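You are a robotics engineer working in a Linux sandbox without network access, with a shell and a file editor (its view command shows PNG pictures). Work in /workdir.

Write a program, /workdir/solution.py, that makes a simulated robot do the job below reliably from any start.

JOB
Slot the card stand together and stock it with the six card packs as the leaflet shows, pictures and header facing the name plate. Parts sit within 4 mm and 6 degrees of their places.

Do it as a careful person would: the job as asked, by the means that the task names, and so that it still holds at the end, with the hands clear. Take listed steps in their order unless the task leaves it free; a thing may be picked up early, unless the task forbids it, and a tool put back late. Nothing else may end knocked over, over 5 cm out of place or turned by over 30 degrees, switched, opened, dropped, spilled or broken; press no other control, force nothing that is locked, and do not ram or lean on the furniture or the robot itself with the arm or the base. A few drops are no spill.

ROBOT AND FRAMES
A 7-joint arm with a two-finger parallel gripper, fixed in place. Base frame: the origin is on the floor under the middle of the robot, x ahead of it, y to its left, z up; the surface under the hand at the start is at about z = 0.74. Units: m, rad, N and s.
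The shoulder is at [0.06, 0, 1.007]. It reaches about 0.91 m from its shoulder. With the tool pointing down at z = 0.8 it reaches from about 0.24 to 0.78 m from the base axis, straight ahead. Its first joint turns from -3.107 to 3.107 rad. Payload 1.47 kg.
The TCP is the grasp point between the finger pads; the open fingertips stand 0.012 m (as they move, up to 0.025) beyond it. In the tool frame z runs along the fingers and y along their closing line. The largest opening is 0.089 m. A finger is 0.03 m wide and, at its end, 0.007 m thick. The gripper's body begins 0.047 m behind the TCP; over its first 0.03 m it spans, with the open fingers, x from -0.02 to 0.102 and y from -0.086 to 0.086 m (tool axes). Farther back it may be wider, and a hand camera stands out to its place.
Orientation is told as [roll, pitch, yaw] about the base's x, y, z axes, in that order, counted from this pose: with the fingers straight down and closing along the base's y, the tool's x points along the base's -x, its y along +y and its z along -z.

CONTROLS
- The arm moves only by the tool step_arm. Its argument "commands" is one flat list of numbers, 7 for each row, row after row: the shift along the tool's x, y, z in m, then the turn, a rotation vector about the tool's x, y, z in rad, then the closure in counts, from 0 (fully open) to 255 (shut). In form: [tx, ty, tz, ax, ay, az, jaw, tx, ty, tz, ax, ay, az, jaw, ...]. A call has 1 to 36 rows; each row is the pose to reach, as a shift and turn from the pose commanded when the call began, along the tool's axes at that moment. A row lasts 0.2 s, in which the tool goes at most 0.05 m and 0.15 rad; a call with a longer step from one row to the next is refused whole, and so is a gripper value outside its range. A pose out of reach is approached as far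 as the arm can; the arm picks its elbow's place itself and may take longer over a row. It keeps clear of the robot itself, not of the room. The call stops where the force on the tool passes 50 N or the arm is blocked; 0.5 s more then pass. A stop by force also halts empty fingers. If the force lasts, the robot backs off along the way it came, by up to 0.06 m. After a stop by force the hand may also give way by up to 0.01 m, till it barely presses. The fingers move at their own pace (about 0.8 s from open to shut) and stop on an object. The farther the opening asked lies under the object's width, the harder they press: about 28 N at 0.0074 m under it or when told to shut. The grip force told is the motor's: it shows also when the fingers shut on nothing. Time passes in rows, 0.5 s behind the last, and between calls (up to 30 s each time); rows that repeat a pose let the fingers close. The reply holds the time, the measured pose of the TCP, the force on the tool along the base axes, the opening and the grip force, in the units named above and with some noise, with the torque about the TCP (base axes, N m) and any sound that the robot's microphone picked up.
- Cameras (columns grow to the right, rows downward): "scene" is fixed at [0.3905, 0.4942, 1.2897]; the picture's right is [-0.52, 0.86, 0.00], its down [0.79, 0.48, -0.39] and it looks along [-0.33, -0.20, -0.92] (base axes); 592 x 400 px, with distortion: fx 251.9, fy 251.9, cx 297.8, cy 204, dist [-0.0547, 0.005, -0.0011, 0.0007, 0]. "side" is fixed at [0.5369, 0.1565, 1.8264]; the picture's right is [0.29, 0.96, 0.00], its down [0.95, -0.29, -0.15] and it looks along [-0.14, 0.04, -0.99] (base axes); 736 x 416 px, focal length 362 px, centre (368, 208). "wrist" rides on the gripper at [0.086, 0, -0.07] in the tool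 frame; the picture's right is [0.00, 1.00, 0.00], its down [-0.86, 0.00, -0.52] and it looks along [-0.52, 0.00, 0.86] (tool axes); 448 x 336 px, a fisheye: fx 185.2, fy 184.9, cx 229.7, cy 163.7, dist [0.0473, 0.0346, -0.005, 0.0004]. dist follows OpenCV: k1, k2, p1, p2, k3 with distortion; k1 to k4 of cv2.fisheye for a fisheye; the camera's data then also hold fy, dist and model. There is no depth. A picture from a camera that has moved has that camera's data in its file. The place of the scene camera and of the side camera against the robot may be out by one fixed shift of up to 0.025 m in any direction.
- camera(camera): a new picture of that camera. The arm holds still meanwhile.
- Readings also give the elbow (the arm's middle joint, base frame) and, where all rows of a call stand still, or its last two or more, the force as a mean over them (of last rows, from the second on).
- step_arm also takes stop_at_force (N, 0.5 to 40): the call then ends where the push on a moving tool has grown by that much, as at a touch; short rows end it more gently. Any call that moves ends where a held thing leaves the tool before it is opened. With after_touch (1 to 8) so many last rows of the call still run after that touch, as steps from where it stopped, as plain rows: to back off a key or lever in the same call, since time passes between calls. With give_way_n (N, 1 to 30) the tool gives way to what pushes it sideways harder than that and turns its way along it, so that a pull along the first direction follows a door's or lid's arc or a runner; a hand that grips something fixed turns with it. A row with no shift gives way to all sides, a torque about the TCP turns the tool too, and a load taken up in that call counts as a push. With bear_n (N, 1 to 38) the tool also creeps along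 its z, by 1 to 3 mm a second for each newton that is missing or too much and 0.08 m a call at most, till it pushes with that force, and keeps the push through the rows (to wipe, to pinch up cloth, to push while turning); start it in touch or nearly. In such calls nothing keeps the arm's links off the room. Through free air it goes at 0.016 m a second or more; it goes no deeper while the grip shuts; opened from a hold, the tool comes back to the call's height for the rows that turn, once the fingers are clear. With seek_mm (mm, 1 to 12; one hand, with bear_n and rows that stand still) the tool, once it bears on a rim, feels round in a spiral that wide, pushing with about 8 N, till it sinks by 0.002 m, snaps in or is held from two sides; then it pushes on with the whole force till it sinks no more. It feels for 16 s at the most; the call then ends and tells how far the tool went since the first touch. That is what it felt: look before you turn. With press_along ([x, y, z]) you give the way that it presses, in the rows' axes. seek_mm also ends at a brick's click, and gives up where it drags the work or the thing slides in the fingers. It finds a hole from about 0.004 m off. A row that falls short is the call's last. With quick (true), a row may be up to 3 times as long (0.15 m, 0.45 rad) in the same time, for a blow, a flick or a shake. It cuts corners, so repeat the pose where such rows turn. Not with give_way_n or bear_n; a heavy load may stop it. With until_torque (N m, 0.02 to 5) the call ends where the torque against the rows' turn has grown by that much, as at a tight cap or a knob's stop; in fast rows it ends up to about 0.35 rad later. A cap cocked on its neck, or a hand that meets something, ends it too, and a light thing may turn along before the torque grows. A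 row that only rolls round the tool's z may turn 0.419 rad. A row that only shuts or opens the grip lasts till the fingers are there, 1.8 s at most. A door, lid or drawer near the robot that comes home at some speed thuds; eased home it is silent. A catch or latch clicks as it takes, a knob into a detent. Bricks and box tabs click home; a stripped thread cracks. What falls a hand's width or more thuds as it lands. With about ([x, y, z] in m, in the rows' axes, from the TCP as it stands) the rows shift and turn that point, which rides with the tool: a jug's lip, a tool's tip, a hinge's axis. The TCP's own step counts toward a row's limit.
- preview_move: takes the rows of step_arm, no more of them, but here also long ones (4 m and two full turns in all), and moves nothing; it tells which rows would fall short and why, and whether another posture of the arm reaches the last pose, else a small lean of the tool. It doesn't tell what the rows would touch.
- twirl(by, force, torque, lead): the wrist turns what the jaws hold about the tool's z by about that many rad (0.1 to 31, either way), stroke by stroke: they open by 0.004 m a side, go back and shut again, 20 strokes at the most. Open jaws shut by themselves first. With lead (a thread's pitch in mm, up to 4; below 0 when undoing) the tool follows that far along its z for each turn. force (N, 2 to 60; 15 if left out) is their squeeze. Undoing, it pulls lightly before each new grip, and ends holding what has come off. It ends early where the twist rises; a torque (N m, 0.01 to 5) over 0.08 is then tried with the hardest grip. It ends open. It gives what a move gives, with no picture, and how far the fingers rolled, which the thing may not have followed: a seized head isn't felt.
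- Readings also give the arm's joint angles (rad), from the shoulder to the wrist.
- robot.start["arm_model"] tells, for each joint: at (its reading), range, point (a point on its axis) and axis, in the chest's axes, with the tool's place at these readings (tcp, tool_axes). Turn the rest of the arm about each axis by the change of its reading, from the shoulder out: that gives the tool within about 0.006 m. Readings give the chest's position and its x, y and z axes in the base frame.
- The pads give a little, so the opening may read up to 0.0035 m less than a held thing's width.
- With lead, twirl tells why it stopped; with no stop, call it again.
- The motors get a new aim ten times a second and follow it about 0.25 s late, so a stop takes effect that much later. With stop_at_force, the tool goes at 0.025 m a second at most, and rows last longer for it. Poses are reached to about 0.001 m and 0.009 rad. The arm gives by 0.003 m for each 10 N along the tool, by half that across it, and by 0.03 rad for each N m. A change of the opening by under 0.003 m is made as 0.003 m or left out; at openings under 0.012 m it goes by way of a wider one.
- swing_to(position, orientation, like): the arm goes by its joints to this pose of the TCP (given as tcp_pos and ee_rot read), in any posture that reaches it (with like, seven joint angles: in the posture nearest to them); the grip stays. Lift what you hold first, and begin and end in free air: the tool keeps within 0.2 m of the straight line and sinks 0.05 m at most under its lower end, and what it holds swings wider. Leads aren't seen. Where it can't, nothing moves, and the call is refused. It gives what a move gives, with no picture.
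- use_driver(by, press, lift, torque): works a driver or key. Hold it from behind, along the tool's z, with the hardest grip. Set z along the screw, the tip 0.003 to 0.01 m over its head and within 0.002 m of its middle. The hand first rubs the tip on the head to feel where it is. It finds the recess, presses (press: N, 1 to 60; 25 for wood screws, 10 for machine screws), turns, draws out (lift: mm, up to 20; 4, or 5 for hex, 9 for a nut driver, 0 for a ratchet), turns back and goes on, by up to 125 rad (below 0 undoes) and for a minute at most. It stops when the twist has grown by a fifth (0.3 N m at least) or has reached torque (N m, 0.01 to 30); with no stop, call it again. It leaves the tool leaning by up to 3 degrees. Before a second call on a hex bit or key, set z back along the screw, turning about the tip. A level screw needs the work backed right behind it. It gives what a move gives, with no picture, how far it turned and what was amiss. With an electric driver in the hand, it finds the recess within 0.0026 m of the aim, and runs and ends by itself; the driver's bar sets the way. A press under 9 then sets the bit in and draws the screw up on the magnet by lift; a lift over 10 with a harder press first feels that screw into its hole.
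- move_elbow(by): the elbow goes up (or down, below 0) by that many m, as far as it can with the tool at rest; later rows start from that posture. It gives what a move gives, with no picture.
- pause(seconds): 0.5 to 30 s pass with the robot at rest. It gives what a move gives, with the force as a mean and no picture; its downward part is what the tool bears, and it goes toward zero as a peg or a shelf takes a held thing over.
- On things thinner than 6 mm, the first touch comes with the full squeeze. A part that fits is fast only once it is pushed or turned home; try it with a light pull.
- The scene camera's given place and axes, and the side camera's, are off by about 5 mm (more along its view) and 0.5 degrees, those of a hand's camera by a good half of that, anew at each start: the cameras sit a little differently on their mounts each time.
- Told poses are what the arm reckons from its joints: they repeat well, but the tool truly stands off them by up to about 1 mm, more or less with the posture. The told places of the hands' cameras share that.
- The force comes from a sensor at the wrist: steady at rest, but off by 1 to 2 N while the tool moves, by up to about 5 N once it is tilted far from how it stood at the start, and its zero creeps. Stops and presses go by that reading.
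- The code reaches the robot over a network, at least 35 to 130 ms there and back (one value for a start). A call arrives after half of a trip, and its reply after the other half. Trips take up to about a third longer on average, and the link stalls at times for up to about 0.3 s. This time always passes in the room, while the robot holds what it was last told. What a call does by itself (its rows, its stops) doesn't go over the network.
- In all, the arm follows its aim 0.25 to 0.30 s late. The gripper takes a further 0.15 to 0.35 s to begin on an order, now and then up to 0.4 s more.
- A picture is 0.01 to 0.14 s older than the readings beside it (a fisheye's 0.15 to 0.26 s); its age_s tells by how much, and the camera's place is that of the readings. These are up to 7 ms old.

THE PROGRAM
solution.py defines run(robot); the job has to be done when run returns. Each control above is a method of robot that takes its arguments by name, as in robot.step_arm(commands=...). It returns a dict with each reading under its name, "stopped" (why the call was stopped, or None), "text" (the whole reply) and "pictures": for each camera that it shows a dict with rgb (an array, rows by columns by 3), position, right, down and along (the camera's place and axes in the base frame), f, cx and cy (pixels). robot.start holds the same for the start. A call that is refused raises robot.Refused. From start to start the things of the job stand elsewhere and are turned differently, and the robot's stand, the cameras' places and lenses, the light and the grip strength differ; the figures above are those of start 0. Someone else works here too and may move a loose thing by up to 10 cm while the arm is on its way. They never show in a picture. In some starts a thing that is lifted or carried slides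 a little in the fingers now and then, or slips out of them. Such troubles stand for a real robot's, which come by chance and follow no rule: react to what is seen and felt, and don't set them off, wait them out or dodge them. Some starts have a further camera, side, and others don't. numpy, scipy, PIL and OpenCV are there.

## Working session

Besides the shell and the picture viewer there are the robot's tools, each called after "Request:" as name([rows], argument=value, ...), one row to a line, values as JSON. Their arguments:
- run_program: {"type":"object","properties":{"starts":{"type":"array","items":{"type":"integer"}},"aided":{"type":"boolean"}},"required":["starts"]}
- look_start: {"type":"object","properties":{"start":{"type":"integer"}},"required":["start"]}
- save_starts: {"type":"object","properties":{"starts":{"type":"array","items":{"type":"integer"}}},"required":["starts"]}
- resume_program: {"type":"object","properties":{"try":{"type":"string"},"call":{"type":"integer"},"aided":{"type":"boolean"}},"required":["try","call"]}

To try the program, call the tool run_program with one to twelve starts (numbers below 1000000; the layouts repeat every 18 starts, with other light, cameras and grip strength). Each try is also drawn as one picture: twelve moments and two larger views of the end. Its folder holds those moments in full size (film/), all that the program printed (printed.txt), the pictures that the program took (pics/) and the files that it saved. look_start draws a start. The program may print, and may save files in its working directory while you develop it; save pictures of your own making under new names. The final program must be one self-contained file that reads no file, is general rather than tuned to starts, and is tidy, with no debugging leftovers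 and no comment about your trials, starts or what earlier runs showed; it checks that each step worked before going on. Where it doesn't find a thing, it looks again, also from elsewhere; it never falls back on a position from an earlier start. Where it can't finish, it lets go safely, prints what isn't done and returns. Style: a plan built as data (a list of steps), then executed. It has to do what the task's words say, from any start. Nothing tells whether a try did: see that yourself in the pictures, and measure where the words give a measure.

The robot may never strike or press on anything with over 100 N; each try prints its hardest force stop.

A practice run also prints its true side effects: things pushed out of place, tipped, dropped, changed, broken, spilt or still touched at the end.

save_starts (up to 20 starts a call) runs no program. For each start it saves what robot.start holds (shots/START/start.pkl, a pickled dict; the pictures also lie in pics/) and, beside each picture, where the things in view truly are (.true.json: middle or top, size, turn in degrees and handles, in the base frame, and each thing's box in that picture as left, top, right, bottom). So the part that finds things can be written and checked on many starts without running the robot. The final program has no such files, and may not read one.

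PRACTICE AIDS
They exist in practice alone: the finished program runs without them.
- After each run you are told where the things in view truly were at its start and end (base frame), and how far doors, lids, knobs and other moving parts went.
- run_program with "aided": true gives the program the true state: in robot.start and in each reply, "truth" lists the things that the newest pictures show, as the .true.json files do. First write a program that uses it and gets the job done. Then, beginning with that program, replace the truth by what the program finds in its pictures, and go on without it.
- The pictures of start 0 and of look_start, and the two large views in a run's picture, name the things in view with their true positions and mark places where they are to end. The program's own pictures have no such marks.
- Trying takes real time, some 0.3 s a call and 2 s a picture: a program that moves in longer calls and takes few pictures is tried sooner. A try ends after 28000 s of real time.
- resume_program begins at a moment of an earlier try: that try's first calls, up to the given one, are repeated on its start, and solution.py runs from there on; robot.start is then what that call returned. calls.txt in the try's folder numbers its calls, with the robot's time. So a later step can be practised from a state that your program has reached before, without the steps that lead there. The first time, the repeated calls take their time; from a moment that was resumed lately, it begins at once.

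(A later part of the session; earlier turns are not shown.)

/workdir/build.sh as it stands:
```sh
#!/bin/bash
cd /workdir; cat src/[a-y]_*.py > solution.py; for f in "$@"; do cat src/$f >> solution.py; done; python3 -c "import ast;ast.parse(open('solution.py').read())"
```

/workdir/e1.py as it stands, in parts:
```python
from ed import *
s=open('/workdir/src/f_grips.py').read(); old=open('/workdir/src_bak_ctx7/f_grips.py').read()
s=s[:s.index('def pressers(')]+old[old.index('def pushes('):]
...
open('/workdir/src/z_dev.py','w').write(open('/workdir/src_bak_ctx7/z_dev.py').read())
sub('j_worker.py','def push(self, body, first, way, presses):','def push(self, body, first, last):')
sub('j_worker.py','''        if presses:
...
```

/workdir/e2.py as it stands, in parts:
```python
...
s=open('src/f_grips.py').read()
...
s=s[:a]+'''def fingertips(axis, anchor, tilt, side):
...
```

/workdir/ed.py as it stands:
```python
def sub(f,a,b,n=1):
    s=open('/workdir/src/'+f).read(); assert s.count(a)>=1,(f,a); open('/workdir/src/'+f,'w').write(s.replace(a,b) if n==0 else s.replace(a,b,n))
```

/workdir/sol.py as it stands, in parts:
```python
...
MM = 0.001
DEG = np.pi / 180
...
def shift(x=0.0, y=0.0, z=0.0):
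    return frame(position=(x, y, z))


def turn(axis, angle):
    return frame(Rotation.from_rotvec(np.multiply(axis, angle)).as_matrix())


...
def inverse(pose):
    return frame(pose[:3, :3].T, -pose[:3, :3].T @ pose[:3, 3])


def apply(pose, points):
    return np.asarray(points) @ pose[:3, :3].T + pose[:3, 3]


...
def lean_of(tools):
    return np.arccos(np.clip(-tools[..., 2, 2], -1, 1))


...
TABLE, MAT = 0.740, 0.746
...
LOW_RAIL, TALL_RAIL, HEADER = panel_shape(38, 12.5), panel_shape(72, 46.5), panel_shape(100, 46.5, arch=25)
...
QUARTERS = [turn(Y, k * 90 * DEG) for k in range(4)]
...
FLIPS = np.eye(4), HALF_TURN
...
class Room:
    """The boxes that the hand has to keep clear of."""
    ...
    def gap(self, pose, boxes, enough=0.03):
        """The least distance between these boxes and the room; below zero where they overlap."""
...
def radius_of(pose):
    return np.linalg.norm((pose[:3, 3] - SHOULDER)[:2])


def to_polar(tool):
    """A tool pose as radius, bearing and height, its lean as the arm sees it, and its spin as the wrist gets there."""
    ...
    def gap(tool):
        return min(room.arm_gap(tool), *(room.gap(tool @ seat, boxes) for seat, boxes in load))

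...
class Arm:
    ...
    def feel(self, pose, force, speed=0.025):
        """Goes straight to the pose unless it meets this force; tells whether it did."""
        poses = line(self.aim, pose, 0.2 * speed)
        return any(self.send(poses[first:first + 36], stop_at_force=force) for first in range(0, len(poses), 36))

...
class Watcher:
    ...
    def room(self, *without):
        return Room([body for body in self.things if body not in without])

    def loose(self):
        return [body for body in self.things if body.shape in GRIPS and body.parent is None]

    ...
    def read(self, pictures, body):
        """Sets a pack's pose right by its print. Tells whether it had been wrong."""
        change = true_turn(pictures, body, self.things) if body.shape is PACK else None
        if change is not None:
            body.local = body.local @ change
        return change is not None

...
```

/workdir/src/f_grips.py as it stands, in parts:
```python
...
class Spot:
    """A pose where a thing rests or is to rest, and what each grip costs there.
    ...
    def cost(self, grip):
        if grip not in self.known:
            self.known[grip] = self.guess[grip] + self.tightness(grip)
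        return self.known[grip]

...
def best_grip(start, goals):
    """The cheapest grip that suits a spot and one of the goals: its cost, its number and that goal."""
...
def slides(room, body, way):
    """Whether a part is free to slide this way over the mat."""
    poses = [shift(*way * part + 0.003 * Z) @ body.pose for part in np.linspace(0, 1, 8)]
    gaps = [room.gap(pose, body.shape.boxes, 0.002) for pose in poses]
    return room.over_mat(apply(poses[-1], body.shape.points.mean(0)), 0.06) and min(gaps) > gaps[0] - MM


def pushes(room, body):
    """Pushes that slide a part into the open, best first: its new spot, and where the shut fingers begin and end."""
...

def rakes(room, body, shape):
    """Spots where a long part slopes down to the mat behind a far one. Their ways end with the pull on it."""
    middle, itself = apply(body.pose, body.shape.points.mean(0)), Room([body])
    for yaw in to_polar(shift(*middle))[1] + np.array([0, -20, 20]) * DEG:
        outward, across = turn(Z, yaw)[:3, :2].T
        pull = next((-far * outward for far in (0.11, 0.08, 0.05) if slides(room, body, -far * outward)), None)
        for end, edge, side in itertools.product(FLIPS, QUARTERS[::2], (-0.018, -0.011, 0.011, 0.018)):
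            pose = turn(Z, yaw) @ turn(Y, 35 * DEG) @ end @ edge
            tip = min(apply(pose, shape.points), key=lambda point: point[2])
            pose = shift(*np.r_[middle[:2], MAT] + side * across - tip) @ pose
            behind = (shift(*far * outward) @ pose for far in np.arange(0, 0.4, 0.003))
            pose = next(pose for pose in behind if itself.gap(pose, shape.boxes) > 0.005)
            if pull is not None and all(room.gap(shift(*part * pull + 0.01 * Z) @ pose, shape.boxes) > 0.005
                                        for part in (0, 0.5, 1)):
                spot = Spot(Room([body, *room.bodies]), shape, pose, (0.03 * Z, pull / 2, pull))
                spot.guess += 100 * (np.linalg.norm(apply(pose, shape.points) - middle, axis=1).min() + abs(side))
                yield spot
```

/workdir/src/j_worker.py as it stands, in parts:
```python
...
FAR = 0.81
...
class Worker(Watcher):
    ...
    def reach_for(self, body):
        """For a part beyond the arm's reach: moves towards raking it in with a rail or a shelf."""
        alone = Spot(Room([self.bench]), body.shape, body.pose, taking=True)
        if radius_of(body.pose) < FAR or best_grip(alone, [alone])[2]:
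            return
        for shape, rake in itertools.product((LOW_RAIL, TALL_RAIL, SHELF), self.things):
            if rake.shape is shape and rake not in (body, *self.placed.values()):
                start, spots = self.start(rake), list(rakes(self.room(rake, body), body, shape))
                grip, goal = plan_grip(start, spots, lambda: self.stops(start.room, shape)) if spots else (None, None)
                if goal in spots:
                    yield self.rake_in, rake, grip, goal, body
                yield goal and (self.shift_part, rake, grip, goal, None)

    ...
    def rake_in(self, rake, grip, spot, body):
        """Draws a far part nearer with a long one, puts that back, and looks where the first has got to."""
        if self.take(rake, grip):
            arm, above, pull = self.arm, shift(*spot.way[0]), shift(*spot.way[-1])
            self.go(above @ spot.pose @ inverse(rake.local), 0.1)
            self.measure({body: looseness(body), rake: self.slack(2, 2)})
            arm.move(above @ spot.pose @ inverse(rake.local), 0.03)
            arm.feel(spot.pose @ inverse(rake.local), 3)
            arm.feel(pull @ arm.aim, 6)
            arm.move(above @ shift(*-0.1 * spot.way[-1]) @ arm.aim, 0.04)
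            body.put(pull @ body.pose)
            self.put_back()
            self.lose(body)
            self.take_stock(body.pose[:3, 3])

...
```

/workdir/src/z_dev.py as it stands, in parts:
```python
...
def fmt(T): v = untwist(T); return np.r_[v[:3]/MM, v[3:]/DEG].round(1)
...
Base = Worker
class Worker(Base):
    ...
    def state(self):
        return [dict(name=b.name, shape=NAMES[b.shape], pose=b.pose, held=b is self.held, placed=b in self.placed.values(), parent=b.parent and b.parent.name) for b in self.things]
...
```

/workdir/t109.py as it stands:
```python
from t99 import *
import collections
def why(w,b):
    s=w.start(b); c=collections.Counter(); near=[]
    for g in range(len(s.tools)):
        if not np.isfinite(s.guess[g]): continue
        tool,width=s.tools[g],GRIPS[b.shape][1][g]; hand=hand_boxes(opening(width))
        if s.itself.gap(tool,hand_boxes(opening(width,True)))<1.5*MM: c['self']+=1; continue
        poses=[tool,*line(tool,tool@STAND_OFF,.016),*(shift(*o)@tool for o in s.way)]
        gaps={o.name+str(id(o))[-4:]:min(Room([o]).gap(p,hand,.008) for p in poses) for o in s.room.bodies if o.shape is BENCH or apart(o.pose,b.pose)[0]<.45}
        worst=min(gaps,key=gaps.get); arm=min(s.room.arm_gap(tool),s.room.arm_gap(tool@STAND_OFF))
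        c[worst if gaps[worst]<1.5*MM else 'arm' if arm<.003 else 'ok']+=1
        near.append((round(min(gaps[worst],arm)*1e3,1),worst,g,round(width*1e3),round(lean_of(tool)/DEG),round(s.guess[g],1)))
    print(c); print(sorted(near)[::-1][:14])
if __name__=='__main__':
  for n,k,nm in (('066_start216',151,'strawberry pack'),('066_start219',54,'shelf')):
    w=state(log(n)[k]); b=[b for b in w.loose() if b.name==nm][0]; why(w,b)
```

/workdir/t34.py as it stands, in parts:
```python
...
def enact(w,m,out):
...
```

View /workdir/runs/076_start259/film.png

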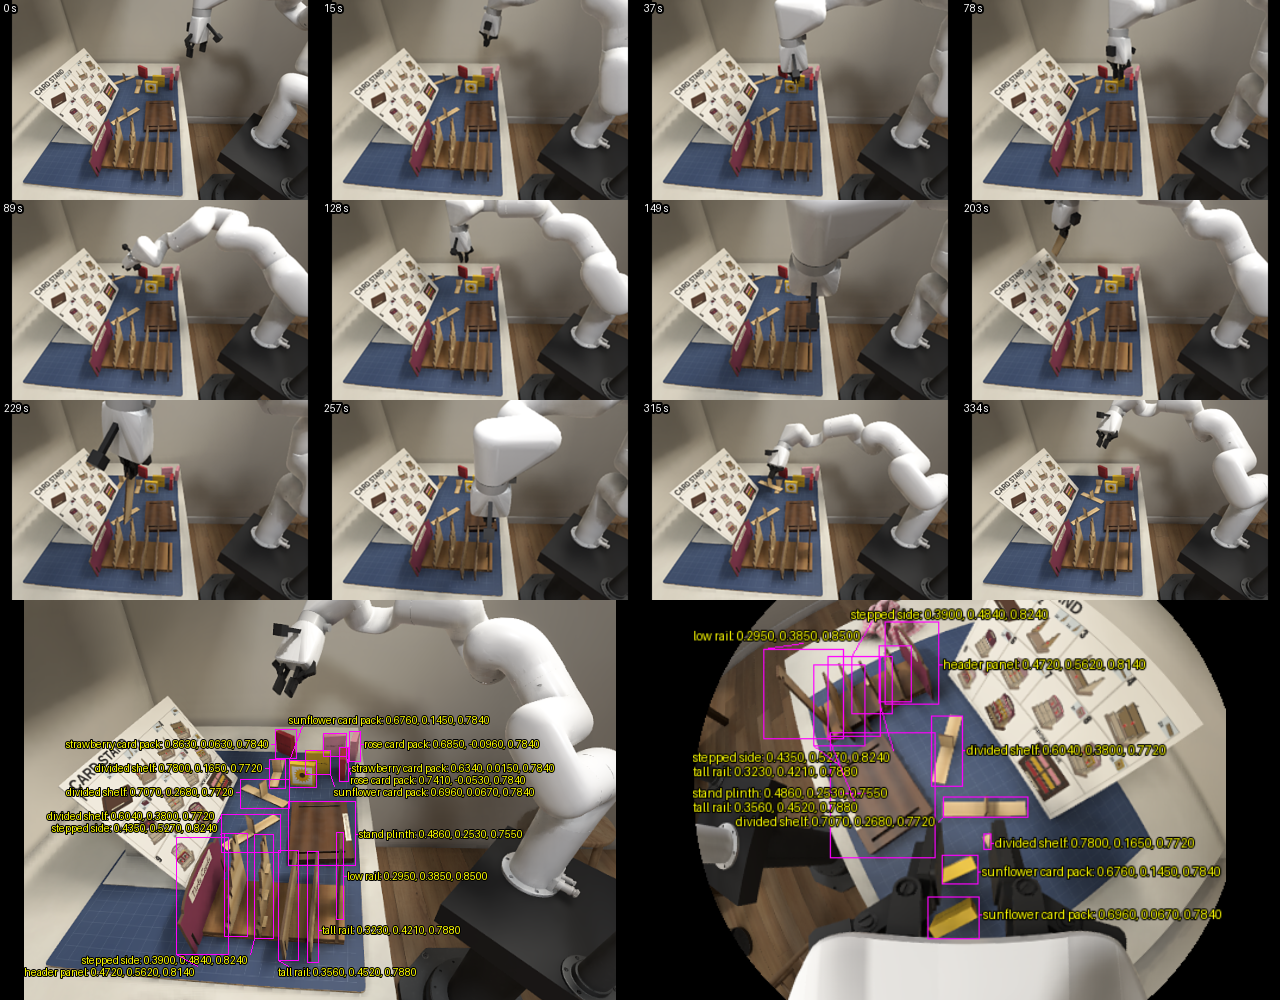

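```bash
cd /workdir && cat > src/z_x.py <<'E'

Worker.gather = Base.gather
E
./build.sh z_dev.py z_resume.py z_x.py
```

```text
(no output)
```

Request:
resume_program(try="074_start259", call=35, aided=true)

```text
start 259: the program ran to its end; ended at 1127 s after 335 calls; force stops 0; side effects: none; picture: runs/077_start259/film.png
truly, at the start (base frame, m): stand plinth middle [0.486, 0.253, 0.755], turned -41.0 degrees; stepped side middle [0.39, 0.484, 0.824], turned -137.0 degrees; stepped side middle [0.435, 0.527, 0.824], turned -137.0 degrees; low rail middle [0.291, 0.39, 0.771], turned -47.0 degrees; tall rail middle [0.323, 0.421, 0.788], turned -47.0 degrees; tall rail middle [0.356, 0.452, 0.788], turned -47.0 degrees; header panel middle [0.472, 0.562, 0.814], turned -47.0 degrees; divided shelf middle [0.78, 0.165, 0.772], turned -47.0 degrees; strawberry card pack middle [0.863, 0.063, 0.784], turned 7.0 degrees; strawberry card pack middle [0.634, 0.015, 0.784], turned -52.0 degrees; divided shelf middle [0.91, 0.187, 0.772], turned -93.0 degrees; sunflower card pack middle [0.696, 0.067, 0.784], turned 43.0 degrees; sunflower card pack middle [0.676, 0.145, 0.784], turned -143.0 degrees; divided shelf middle [0.604, 0.38, 0.772], turned 91.0 degrees; rose card pack middle [0.685, -0.096, 0.784], turned 124.0 degrees; rose card pack middle [0.741, -0.053, 0.784], turned 55.0 degrees
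truly, at the end (base frame, m): stand plinth middle [0.486, 0.253, 0.755], turned -41.0 degrees; stepped side middle [0.425, 0.307, 0.825], turned -41.0 degrees; stepped side middle [0.547, 0.2, 0.825], turned -41.0 degrees; low rail middle [0.452, 0.214, 0.786], turned -41.0 degrees; tall rail middle [0.475, 0.24, 0.803], turned -42.0 degrees; tall rail middle [0.498, 0.266, 0.837], turned 139.0 degrees; header panel middle [0.521, 0.293, 0.897], turned -41.0 degrees; divided shelf middle [0.51, 0.28, 0.864], turned -42.0 degrees; strawberry card pack middle [0.863, 0.063, 0.784], turned 7.0 degrees; strawberry card pack middle [0.634, 0.015, 0.784], turned -52.0 degrees; divided shelf middle [0.902, 0.268, 0.772], turned -137.0 degrees; sunflower card pack middle [0.696, 0.067, 0.784], turned 43.0 degrees; sunflower card pack middle [0.676, 0.145, 0.784], turned -143.0 degrees; divided shelf middle [0.486, 0.255, 0.83], turned 139.0 degrees; rose card pack middle [0.685, -0.096, 0.784], turned 124.0 degrees; rose card pack middle [0.741, -0.053, 0.784], turned 55.0 degrees
Stopped at: install shelf, because no shelf can be taken.
Not in place: shelf, rose pack, rose pack, sunflower pack, sunflower pack, strawberry pack, strawberry pack
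move low rail aside w5 lean 60>30; rake shelf with low rail -109.5 10.0 lean 40; lose shelf; rake shelf with low rail -79.8 5.5 lean 40; t299 #15 TROUBLE the part slipped out of the fingers low rail z1.018; lose low rail; rake shelf with low rail -79.8 5.6 lean 40; lose shelf; t592 #45 TROUBLE the part slipped out of the fingers tall rail z1.000; lose tall rail; lose shelf; t764 #66 TROUBLE no shelf can be taken None z0.913; t812 #69 TROUBLE no shelf can be taken None z0.960; t859 #72 TROUBLE no shelf can be taken None z0.960; t905 #75 TROUBLE no shelf can be taken None z0.960; t951 #78 TROUBLE no shelf can be taken None z0.960; t998 #81 TROUBLE no shelf can be taken None z0.960; t1045 #84 TROUBLE no shelf can be taken None z0.960 | worst 1.2
```

```bash
cd /workdir && cut -c1-170 runs/077_start259/detail.txt | grep -v "feel False" | sed -n 7,45p; cat > t130.py <<'E'
from t109 import *
import time
L=log('077_start259'); 
k=[i for i,l in enumerate(L) if l.get('name')=='left side'][0]
for k in (k,len(L)-1):
  w=state(L[k])
  b=max((b for b in w.loose() if b.name=='shelf'),key=lambda b:radius_of(b.pose)); print(k,fmt(b.pose),radius_of(b.pose))
  why(w,b)
  alone = Spot(Room([w.bench]), b.shape, b.pose, taking=True); print('alone',best_grip(alone,[alone])[:2])
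  print(len(list(rakes(w.room(b),b,LOW_RAIL))), [ (fmt(s.pose)[:2]) for s,_,_ in itertools.islice(pushes(w.room(b),b),2)])
E
python3 t130.py | tail
```

```text
  feel True -9.0 0.1 -15.5 0.4 0.1 -0.0 | 0.4 -0.7 1.0
3 t156 measure_load low rail 0.94/105 d[-0.0 0.0 -0.1 -0.0 0.0 -0.0] hand[-2.2 -0.4 1.0] 
  feel True -2.7 0.4 -5.8 -0.2 0.1 -0.1 | 0.2 -1.0 1.3
4 t163 put low rail 0.95/104 d[-0.1 -0.0 0.3 -0.1 -0.1 0.1] hand[-1.9 -0.3 0.9] 
** rake shelf with low rail -109.5 10.0 lean 40
5 t194 take low rail 0.97/95 d[0.3 -0.7 0.3 -0.3 -1.0 -0.3] hand[-0.8 1.2 -0.3] 
6 t200 take low rail 0.95/92 d[0.2 -0.4 0.2 0.0 -0.1 0.0] hand[-0.9 1.1 -0.1] 
7 t213 rake_in low rail 0.92/86 d[-0.8 0.4 1.1 -0.0 1.2 -0.2] hand[1.5 -0.6 1.5] 
  feel True 1.7 -0.0 -2.5 0.1 0.1 0.1 | 1.1 -1.1 0.4
8 t234 measure_load low rail 0.93/88 d[0.8 -0.1 0.1 -0.0 -0.0 -0.0] hand[-0.4 1.2 -0.6] 
  feel True -1.8 -0.4 -8.1 0.2 -0.1 0.1 | 0.1 1.2 0.4
9 t241 put low rail 0.94/95 d[-0.1 -0.2 -0.3 -0.1 -0.9 -0.0] hand[-0.3 1.3 -0.4] 
** lose shelf
adjust 3 #13 0.6 -0.0 -9.4 0.0 0.0 0.3 rack:0.96 low :0.94 tall:0.91 tall:0.84 left:0.86 righ:0.91 head:0.72 plin:0.99 stra:0.98 stra:0.97 sunf:0.99 sunf:0.99 rose:0.97 r
  find shelf True 3 0.95/77 1s [931.9 250.5 746.   -0.   -0.   62.6] sound 0.78
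adjust 3 #13 0.6 -0.0 -9.4 0.0 0.0 0.3 rack:0.96 low :0.91 tall:0.88 tall:0.84 left:0.86 righ:0.93 head:0.75 plin:0.99 stra:0.97 stra:0.98 sunf:0.99 sunf:0.99 rose:0.97 r
** rake shelf with low rail -79.8 5.5 lean 40
13 t291 take low rail 0.96/99 d[-1.0 1.3 -0.7 0.1 -0.3 0.5] hand[-1.3 0.1 0.4] 
14 t296 take low rail 0.95/62 d[-0.1 -0.2 -0.1 0.0 -0.0 -0.0] hand[-1.0 0.0 0.3] 
  >> 299.4 ['stopped in row 5: the held thing left the tool; the commanded pose is now the measured one'] stopped in row 5: the held thing left the tool; the commanded po
** t299 #15 TROUBLE the part slipped out of the fingers low rail z1.018
   at ['attempt', 'gather', 'advance', 'rake_in', 'rake_in', 'go', 'follow', 'send']
** lose low rail
adjust 3 #18 0.6 -0.0 -9.4 0.0 0.0 0.3 rack:0.95 tall:0.83 tall:0.86 left:0.97 righ:0.98 head:0.98 plin:0.99 stra:0.95 stra:0.96 sunf:0.94 sunf:0.98 rose:0.92 rose:0.88 s
  find low rail True 3 0.89/220 1s [307.6 373.  850.4 -98.7  43.7  99.4] sound 0.85
adjust 3 #18 0.6 -0.0 -9.4 0.0 0.0 0.3 rack:0.98 tall:0.91 tall:0.87 left:0.97 righ:0.98 head:0.99 plin:0.99 stra:0.95 stra:0.96 sunf:0.94 sunf:0.98 rose:0.92 rose:0.86 s
** rake shelf with low rail -79.8 5.6 lean 40
18 t348 take low rail 0.93/103 d[0.2 -0.0 0.3 -0.4 0.3 0.2] hand[-0.9 -0.3 0.5] 
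19 t354 take low rail 0.92/60 d[-0.0 -0.3 -0.0 0.1 -0.0 0.2] hand[-0.7 -0.5 0.3] 
20 t367 rake_in low rail 0.97/65 d[1.2 0.1 2.7 -0.2 -1.0 -0.0] hand[1.8 0.2 1.9] 
  feel True 8.7 -0.5 -10.1 -0.1 0.3 0.1 | 0.8 -1.2 0.4
21 t388 measure_load low rail 0.90/65 d[-0.0 -0.1 -0.0 0.0 -0.0 0.0] hand[-0.6 -0.3 0.2] 
  feel True -6.6 0.1 -23.1 -0.0 -0.0 0.1 | -0.2 -0.6 0.7
  feel True -2.6 0.1 -10.8 0.1 -0.0 0.1 | -0.3 -0.8 0.8
22 t396 measure_load low rail 0.83/70 d[-0.3 0.2 -0.1 -0.1 0.0 -0.1] hand[-0.7 -0.3 0.0] 
  feel True -1.8 0.1 -6.0 0.0 -0.0 -0.0 | -0.3 -0.9 1.1
23 t403 put low rail 0.94/96 d[-0.2 0.0 -0.0 0.1 -0.4 0.1] hand[-0.8 -0.4 0.1] 
** lose shelf
adjust 3 #27 0.6 -0.0 -9.4 0.0 0.0 0.3 rack:0.98 tall:0.85 tall:0.85 left:0.91 righ:0.91 head:0.90 plin:1.00 stra:0.98 stra:0.98 sunf:0.98 sunf:0.97 rose:0.98 rose:0.97 s
27 [904.8  268.   745.96   0.01  -0.    43.4 ] 0.8862895155975741
Counter({'shelf9792': 8, 'arm': 2, 'bench3968': 2})
[(np.float64(-15.5), 'shelf9792', 1135, 29, 45, np.float64(1.0)), (np.float64(-15.8), 'shelf9792', 1131, 29, 45, np.float64(1.0)), (np.float64(-18.5), 'shelf9792', 517, 29, 62, np.float64(3.8)), (np.float64(-18.8), 'shelf9792', 515, 29, 62, np.float64(3.1)), (np.float64(-18.8), 'bench3968', 1134, 29, 45, np.float64(1.0)), (np.float64(-22.9), 'bench3968', 1130, 29, 45, np.float64(1.1)), (np.float64(-26.4), 'shelf9792', 514, 29, 62, np.float64(2.8)), (np.float64(-26.9), 'shelf9792', 516, 29, 62, np.float64(3.4)), (np.float64(-45.4), 'shelf9792', 1111, 29, 60, np.float64(1.8)), (np.float64(-48.0), 'shelf9792', 1110, 29, 60, np.float64(1.8)), (np.float64(-54.2), 'shelf9792', 1107, 29, 60, np.float64(1.8)), (np.float64(-56.1), 'shelf9792', 1106, 29, 60, np.float64(2.2))]
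alone (np.float64(9.23769224515938), np.int64(515))
32 []
86 [903.64 268.1  746.28  -0.08  -0.14  43.55] 0.8852118057369773
Counter({'bench3872': 8, 'arm': 5, 'sunflower pack3200': 2})
[(np.float64(-9.1), 'bench3872', 527, 29, 55, np.float64(3.3)), (np.float64(-12.7), 'bench3872', 1161, 29, 30, np.float64(2.2)), (np.float64(-12.7), 'bench3872', 1159, 29, 30, np.float64(2.2)), (np.float64(-13.8), 'bench3872', 1135, 29, 45, np.float64(1.0)), (np.float64(-14.5), 'bench3872', 1131, 29, 45, np.float64(1.0)), (np.float64(-18.3), 'bench3872', 515, 29, 62, np.float64(2.9)), (np.float64(-18.4), 'bench3872', 517, 29, 62, np.float64(3.6)), (np.float64(-18.7), 'bench3872', 1134, 29, 45, np.float64(1.0)), (np.float64(-21.5), 'bench3872', 1130, 29, 45, np.float64(1.0)), (np.float64(-25.8), 'bench3872', 514, 29, 62, np.float64(2.6)), (np.float64(-26.5), 'bench3872', 516, 29, 62, np.float64(3.3)), (np.float64(-45.6), 'sunflower pack3200', 1111, 29, 60, np.float64(1.8)), (np.float64(-48.1), 'sunflower pack3200', 1110, 29, 60, np.float64(1.8)), (np.float64(-48.1), 'bench3872', 1107, 29, 60, np.float64(1.8))]
alone (np.float64(8.919855156933728), np.int64(515))
32 []
```

```bash
cd /workdir && python3 - <<'E'
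s=open('src/f_grips.py').read(); s=s[:s.index('def rakes(')]
s+='''def rakes(room, body, shape):
    """Spots where a long part slopes down to the mat behind a far one. Their ways end with the pull on it.

    The pull acts a little towards the part's farthest corner, so that it turns broadside on.
    """
    points, itself = apply(body.pose, body.shape.points), Room([body])
    middle, farthest = points.mean(0), max(points, key=lambda point: radius_of(shift(*point)))
    for yaw in to_polar(shift(*middle))[1] + np.array([0, -20, 20, -40, 40]) * DEG:
        outward, across = turn(Z, yaw)[:3, :2].T
        pulls = [-far * outward for far in (0.11, 0.08, 0.05) if slides(room, body, -far * outward)]
        for pull, end, edge, side in itertools.product(pulls[:1], FLIPS, QUARTERS[::2], (0.011, 0.018)):
            pose = turn(Z, yaw) @ turn(Y, 35 * DEG) @ end @ edge
            tip = min(apply(pose, shape.points), key=lambda point: point[2])
            aim = np.r_[middle[:2], MAT] + side * across * np.sign((farthest - middle) @ across)
            behind = (shift(*aim - tip + far * outward) @ pose for far in np.arange(0, 0.4, 0.003))
            pose = next(pose for pose in behind if itself.gap(pose, shape.boxes) > 0.005)
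            if all(room.gap(shift(*part * pull + 0.01 * Z) @ pose, shape.boxes) > 0.005 for part in (0, 0.5, 1)):
                spot = Spot(Room([body, *room.bodies]), shape, pose, (0.03 * Z, pull / 2, pull))
                spot.guess += 150 * np.linalg.norm(apply(pose, shape.points) - middle, axis=1).min()
                yield spot
'''
open('src/f_grips.py','w').write(s)
from ed import sub
sub('j_worker.py','''        """For a part beyond the arm's reach: moves towards raking it in with a rail or a shelf."""
        alone = Spot(Room([self.bench]), body.shape, body.pose, taking=True)
        if radius_of(body.pose) < FAR or best_grip(alone, [alone])[2]:
''','''        """For a far part that no grip fits: moves towards raking it in with a rail or a shelf."""
        start = self.start(body)
        if radius_of(body.pose) < FAR or best_grip(start, [start])[2]:
''')
sub('j_worker.py','''            arm.feel(spot.pose @ inverse(rake.local), 3)
''','''            arm.feel(shift(z=-1.5 * MM) @ spot.pose @ inverse(rake.local), 5)
''')
E
cat > t131.py <<'E'
from t109 import *
import time
for n,k in (('074_start259',15),('077_start259',13),('077_start259',27)):
    L=log(n); w=state(L[k])
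    b=max((b for b in w.loose() if b.name=='shelf'),key=lambda b:radius_of(b.pose)); print(fmt(b.pose))
    for hop in range(3):
        t=time.time(); m=next(filter(None,w.reach_for(b)),None)
        if m is None: print('none'); break
        if m[0].__name__=='rake_in':
            s=m[3]; P=apply(s.pose,m[1].shape.points); tip=P[P[:,2].argmin()]
            print('rake',m[1].name,s.way[-1].round(3),'tip',(apply(inverse(b.pose),tip)*1e3).round(),'lean',round(lean_of(s.tools[m[2]])/DEG),round(s.cost(m[2]),1),round(time.time()-t)); break
        out=[]; enact(w,m,out); print(out)
E
python3 t131.py | tail -12
```

```text
{'l': 982, 'r': 982, 'low': 998, 'tall': 1046, 'head': 838, 'shelf': 1766, 'pack': 2704}
[967.35 239.09 746.02   0.02   0.   -94.53]
['low w5 60>30 to [-231. -235.]']
rake low rail [-0.11  0.01 -0.  ] tip [-11.  30.  -0.] lean 40 2.6 0
[931.78 250.48 746.06   0.01  -0.05  62.61]
rake low rail [-0.08   0.006 -0.   ] tip [ 32. -29.  -0.] lean 40 3.8 3
[904.8  268.   745.96   0.01  -0.    43.4 ]
rake low rail [-0.048 -0.015 -0.   ] tip [ 80. -27.   0.] lean 40 7.0 4
```

```bash
cd /workdir && awk 'length>120' src/[a-y]_*.py; ./build.sh z_dev.py z_resume.py z_x.py
```

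```text
(no output)
```

Request:
resume_program(try="074_start259", call=35, aided=true)

```text
start 259: the program ran to its end; ended at 992 s after 409 calls; force stops 0; side effects: none; picture: runs/078_start259/film.png
truly, at the start (base frame, m): stand plinth middle [0.486, 0.253, 0.755], turned -41.0 degrees; stepped side middle [0.39, 0.484, 0.824], turned -137.0 degrees; stepped side middle [0.435, 0.527, 0.824], turned -137.0 degrees; low rail middle [0.291, 0.39, 0.771], turned -47.0 degrees; tall rail middle [0.323, 0.421, 0.788], turned -47.0 degrees; tall rail middle [0.356, 0.452, 0.788], turned -47.0 degrees; header panel middle [0.472, 0.562, 0.814], turned -47.0 degrees; divided shelf middle [0.78, 0.165, 0.772], turned -47.0 degrees; strawberry card pack middle [0.863, 0.063, 0.784], turned 7.0 degrees; strawberry card pack middle [0.634, 0.015, 0.784], turned -52.0 degrees; divided shelf middle [0.91, 0.187, 0.772], turned -93.0 degrees; sunflower card pack middle [0.696, 0.067, 0.784], turned 43.0 degrees; sunflower card pack middle [0.676, 0.145, 0.784], turned -143.0 degrees; divided shelf middle [0.604, 0.38, 0.772], turned 91.0 degrees; rose card pack middle [0.685, -0.096, 0.784], turned 124.0 degrees; rose card pack middle [0.741, -0.053, 0.784], turned 55.0 degrees
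truly, at the end (base frame, m): stand plinth middle [0.486, 0.253, 0.755], turned -41.0 degrees; stepped side middle [0.426, 0.307, 0.825], turned -41.0 degrees; stepped side middle [0.547, 0.2, 0.825], turned -41.0 degrees; low rail middle [0.452, 0.214, 0.786], turned -42.0 degrees; tall rail middle [0.475, 0.241, 0.803], turned 139.0 degrees; tall rail middle [0.498, 0.267, 0.837], turned -41.0 degrees; header panel middle [0.521, 0.293, 0.897], turned -41.0 degrees; divided shelf middle [0.463, 0.228, 0.796], turned -42.0 degrees; strawberry card pack middle [0.494, 0.199, 0.813], turned -42.0 degrees; strawberry card pack middle [0.43, 0.256, 0.813], turned -42.0 degrees; divided shelf middle [0.51, 0.281, 0.864], turned -41.0 degrees; sunflower card pack middle [0.454, 0.282, 0.847], turned -42.0 degrees; sunflower card pack middle [0.518, 0.226, 0.847], turned -42.0 degrees; divided shelf middle [0.486, 0.254, 0.83], turned -41.0 degrees; rose card pack middle [0.477, 0.308, 0.881], turned -42.0 degrees; rose card pack middle [0.542, 0.251, 0.881], turned -41.0 degrees
The stand is built and stocked.
move low rail aside w5 lean 60>30; rake shelf with low rail -109.5 10.0 lean 40; lose shelf; move shelf aside w4 lean 45>45; lose low rail; t303 #17 TROUBLE the low rail is not where it was None z0.912; t479 #38 TROUBLE the part slipped out of the fingers tall rail z1.008; lose tall rail; review header redo []; move strawberry pack aside w20 lean 25>25 | worst 2.2
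```

```bash
cd /workdir && cp -r src src_bak_ctx15b && ./build.sh z_dev.py && cat t65.py | head -20; (nohup python3 t65.py "range(18)" > o_dry.txt 2>&1 &)
```

```text
from t34 import *
for i in eval(sys.argv[1]):
    w=setup(i,0); t=time.time(); g=gathered(w); out=[]
    for st in FITTINGS:
        r=solve(w,st); out+=r[:-1] if 'FAIL' not in r and 'LOOP' not in r else r
    print(i,len(g)+len(out),g,out,f'{time.time()-t:.0f}s',flush=True)
```

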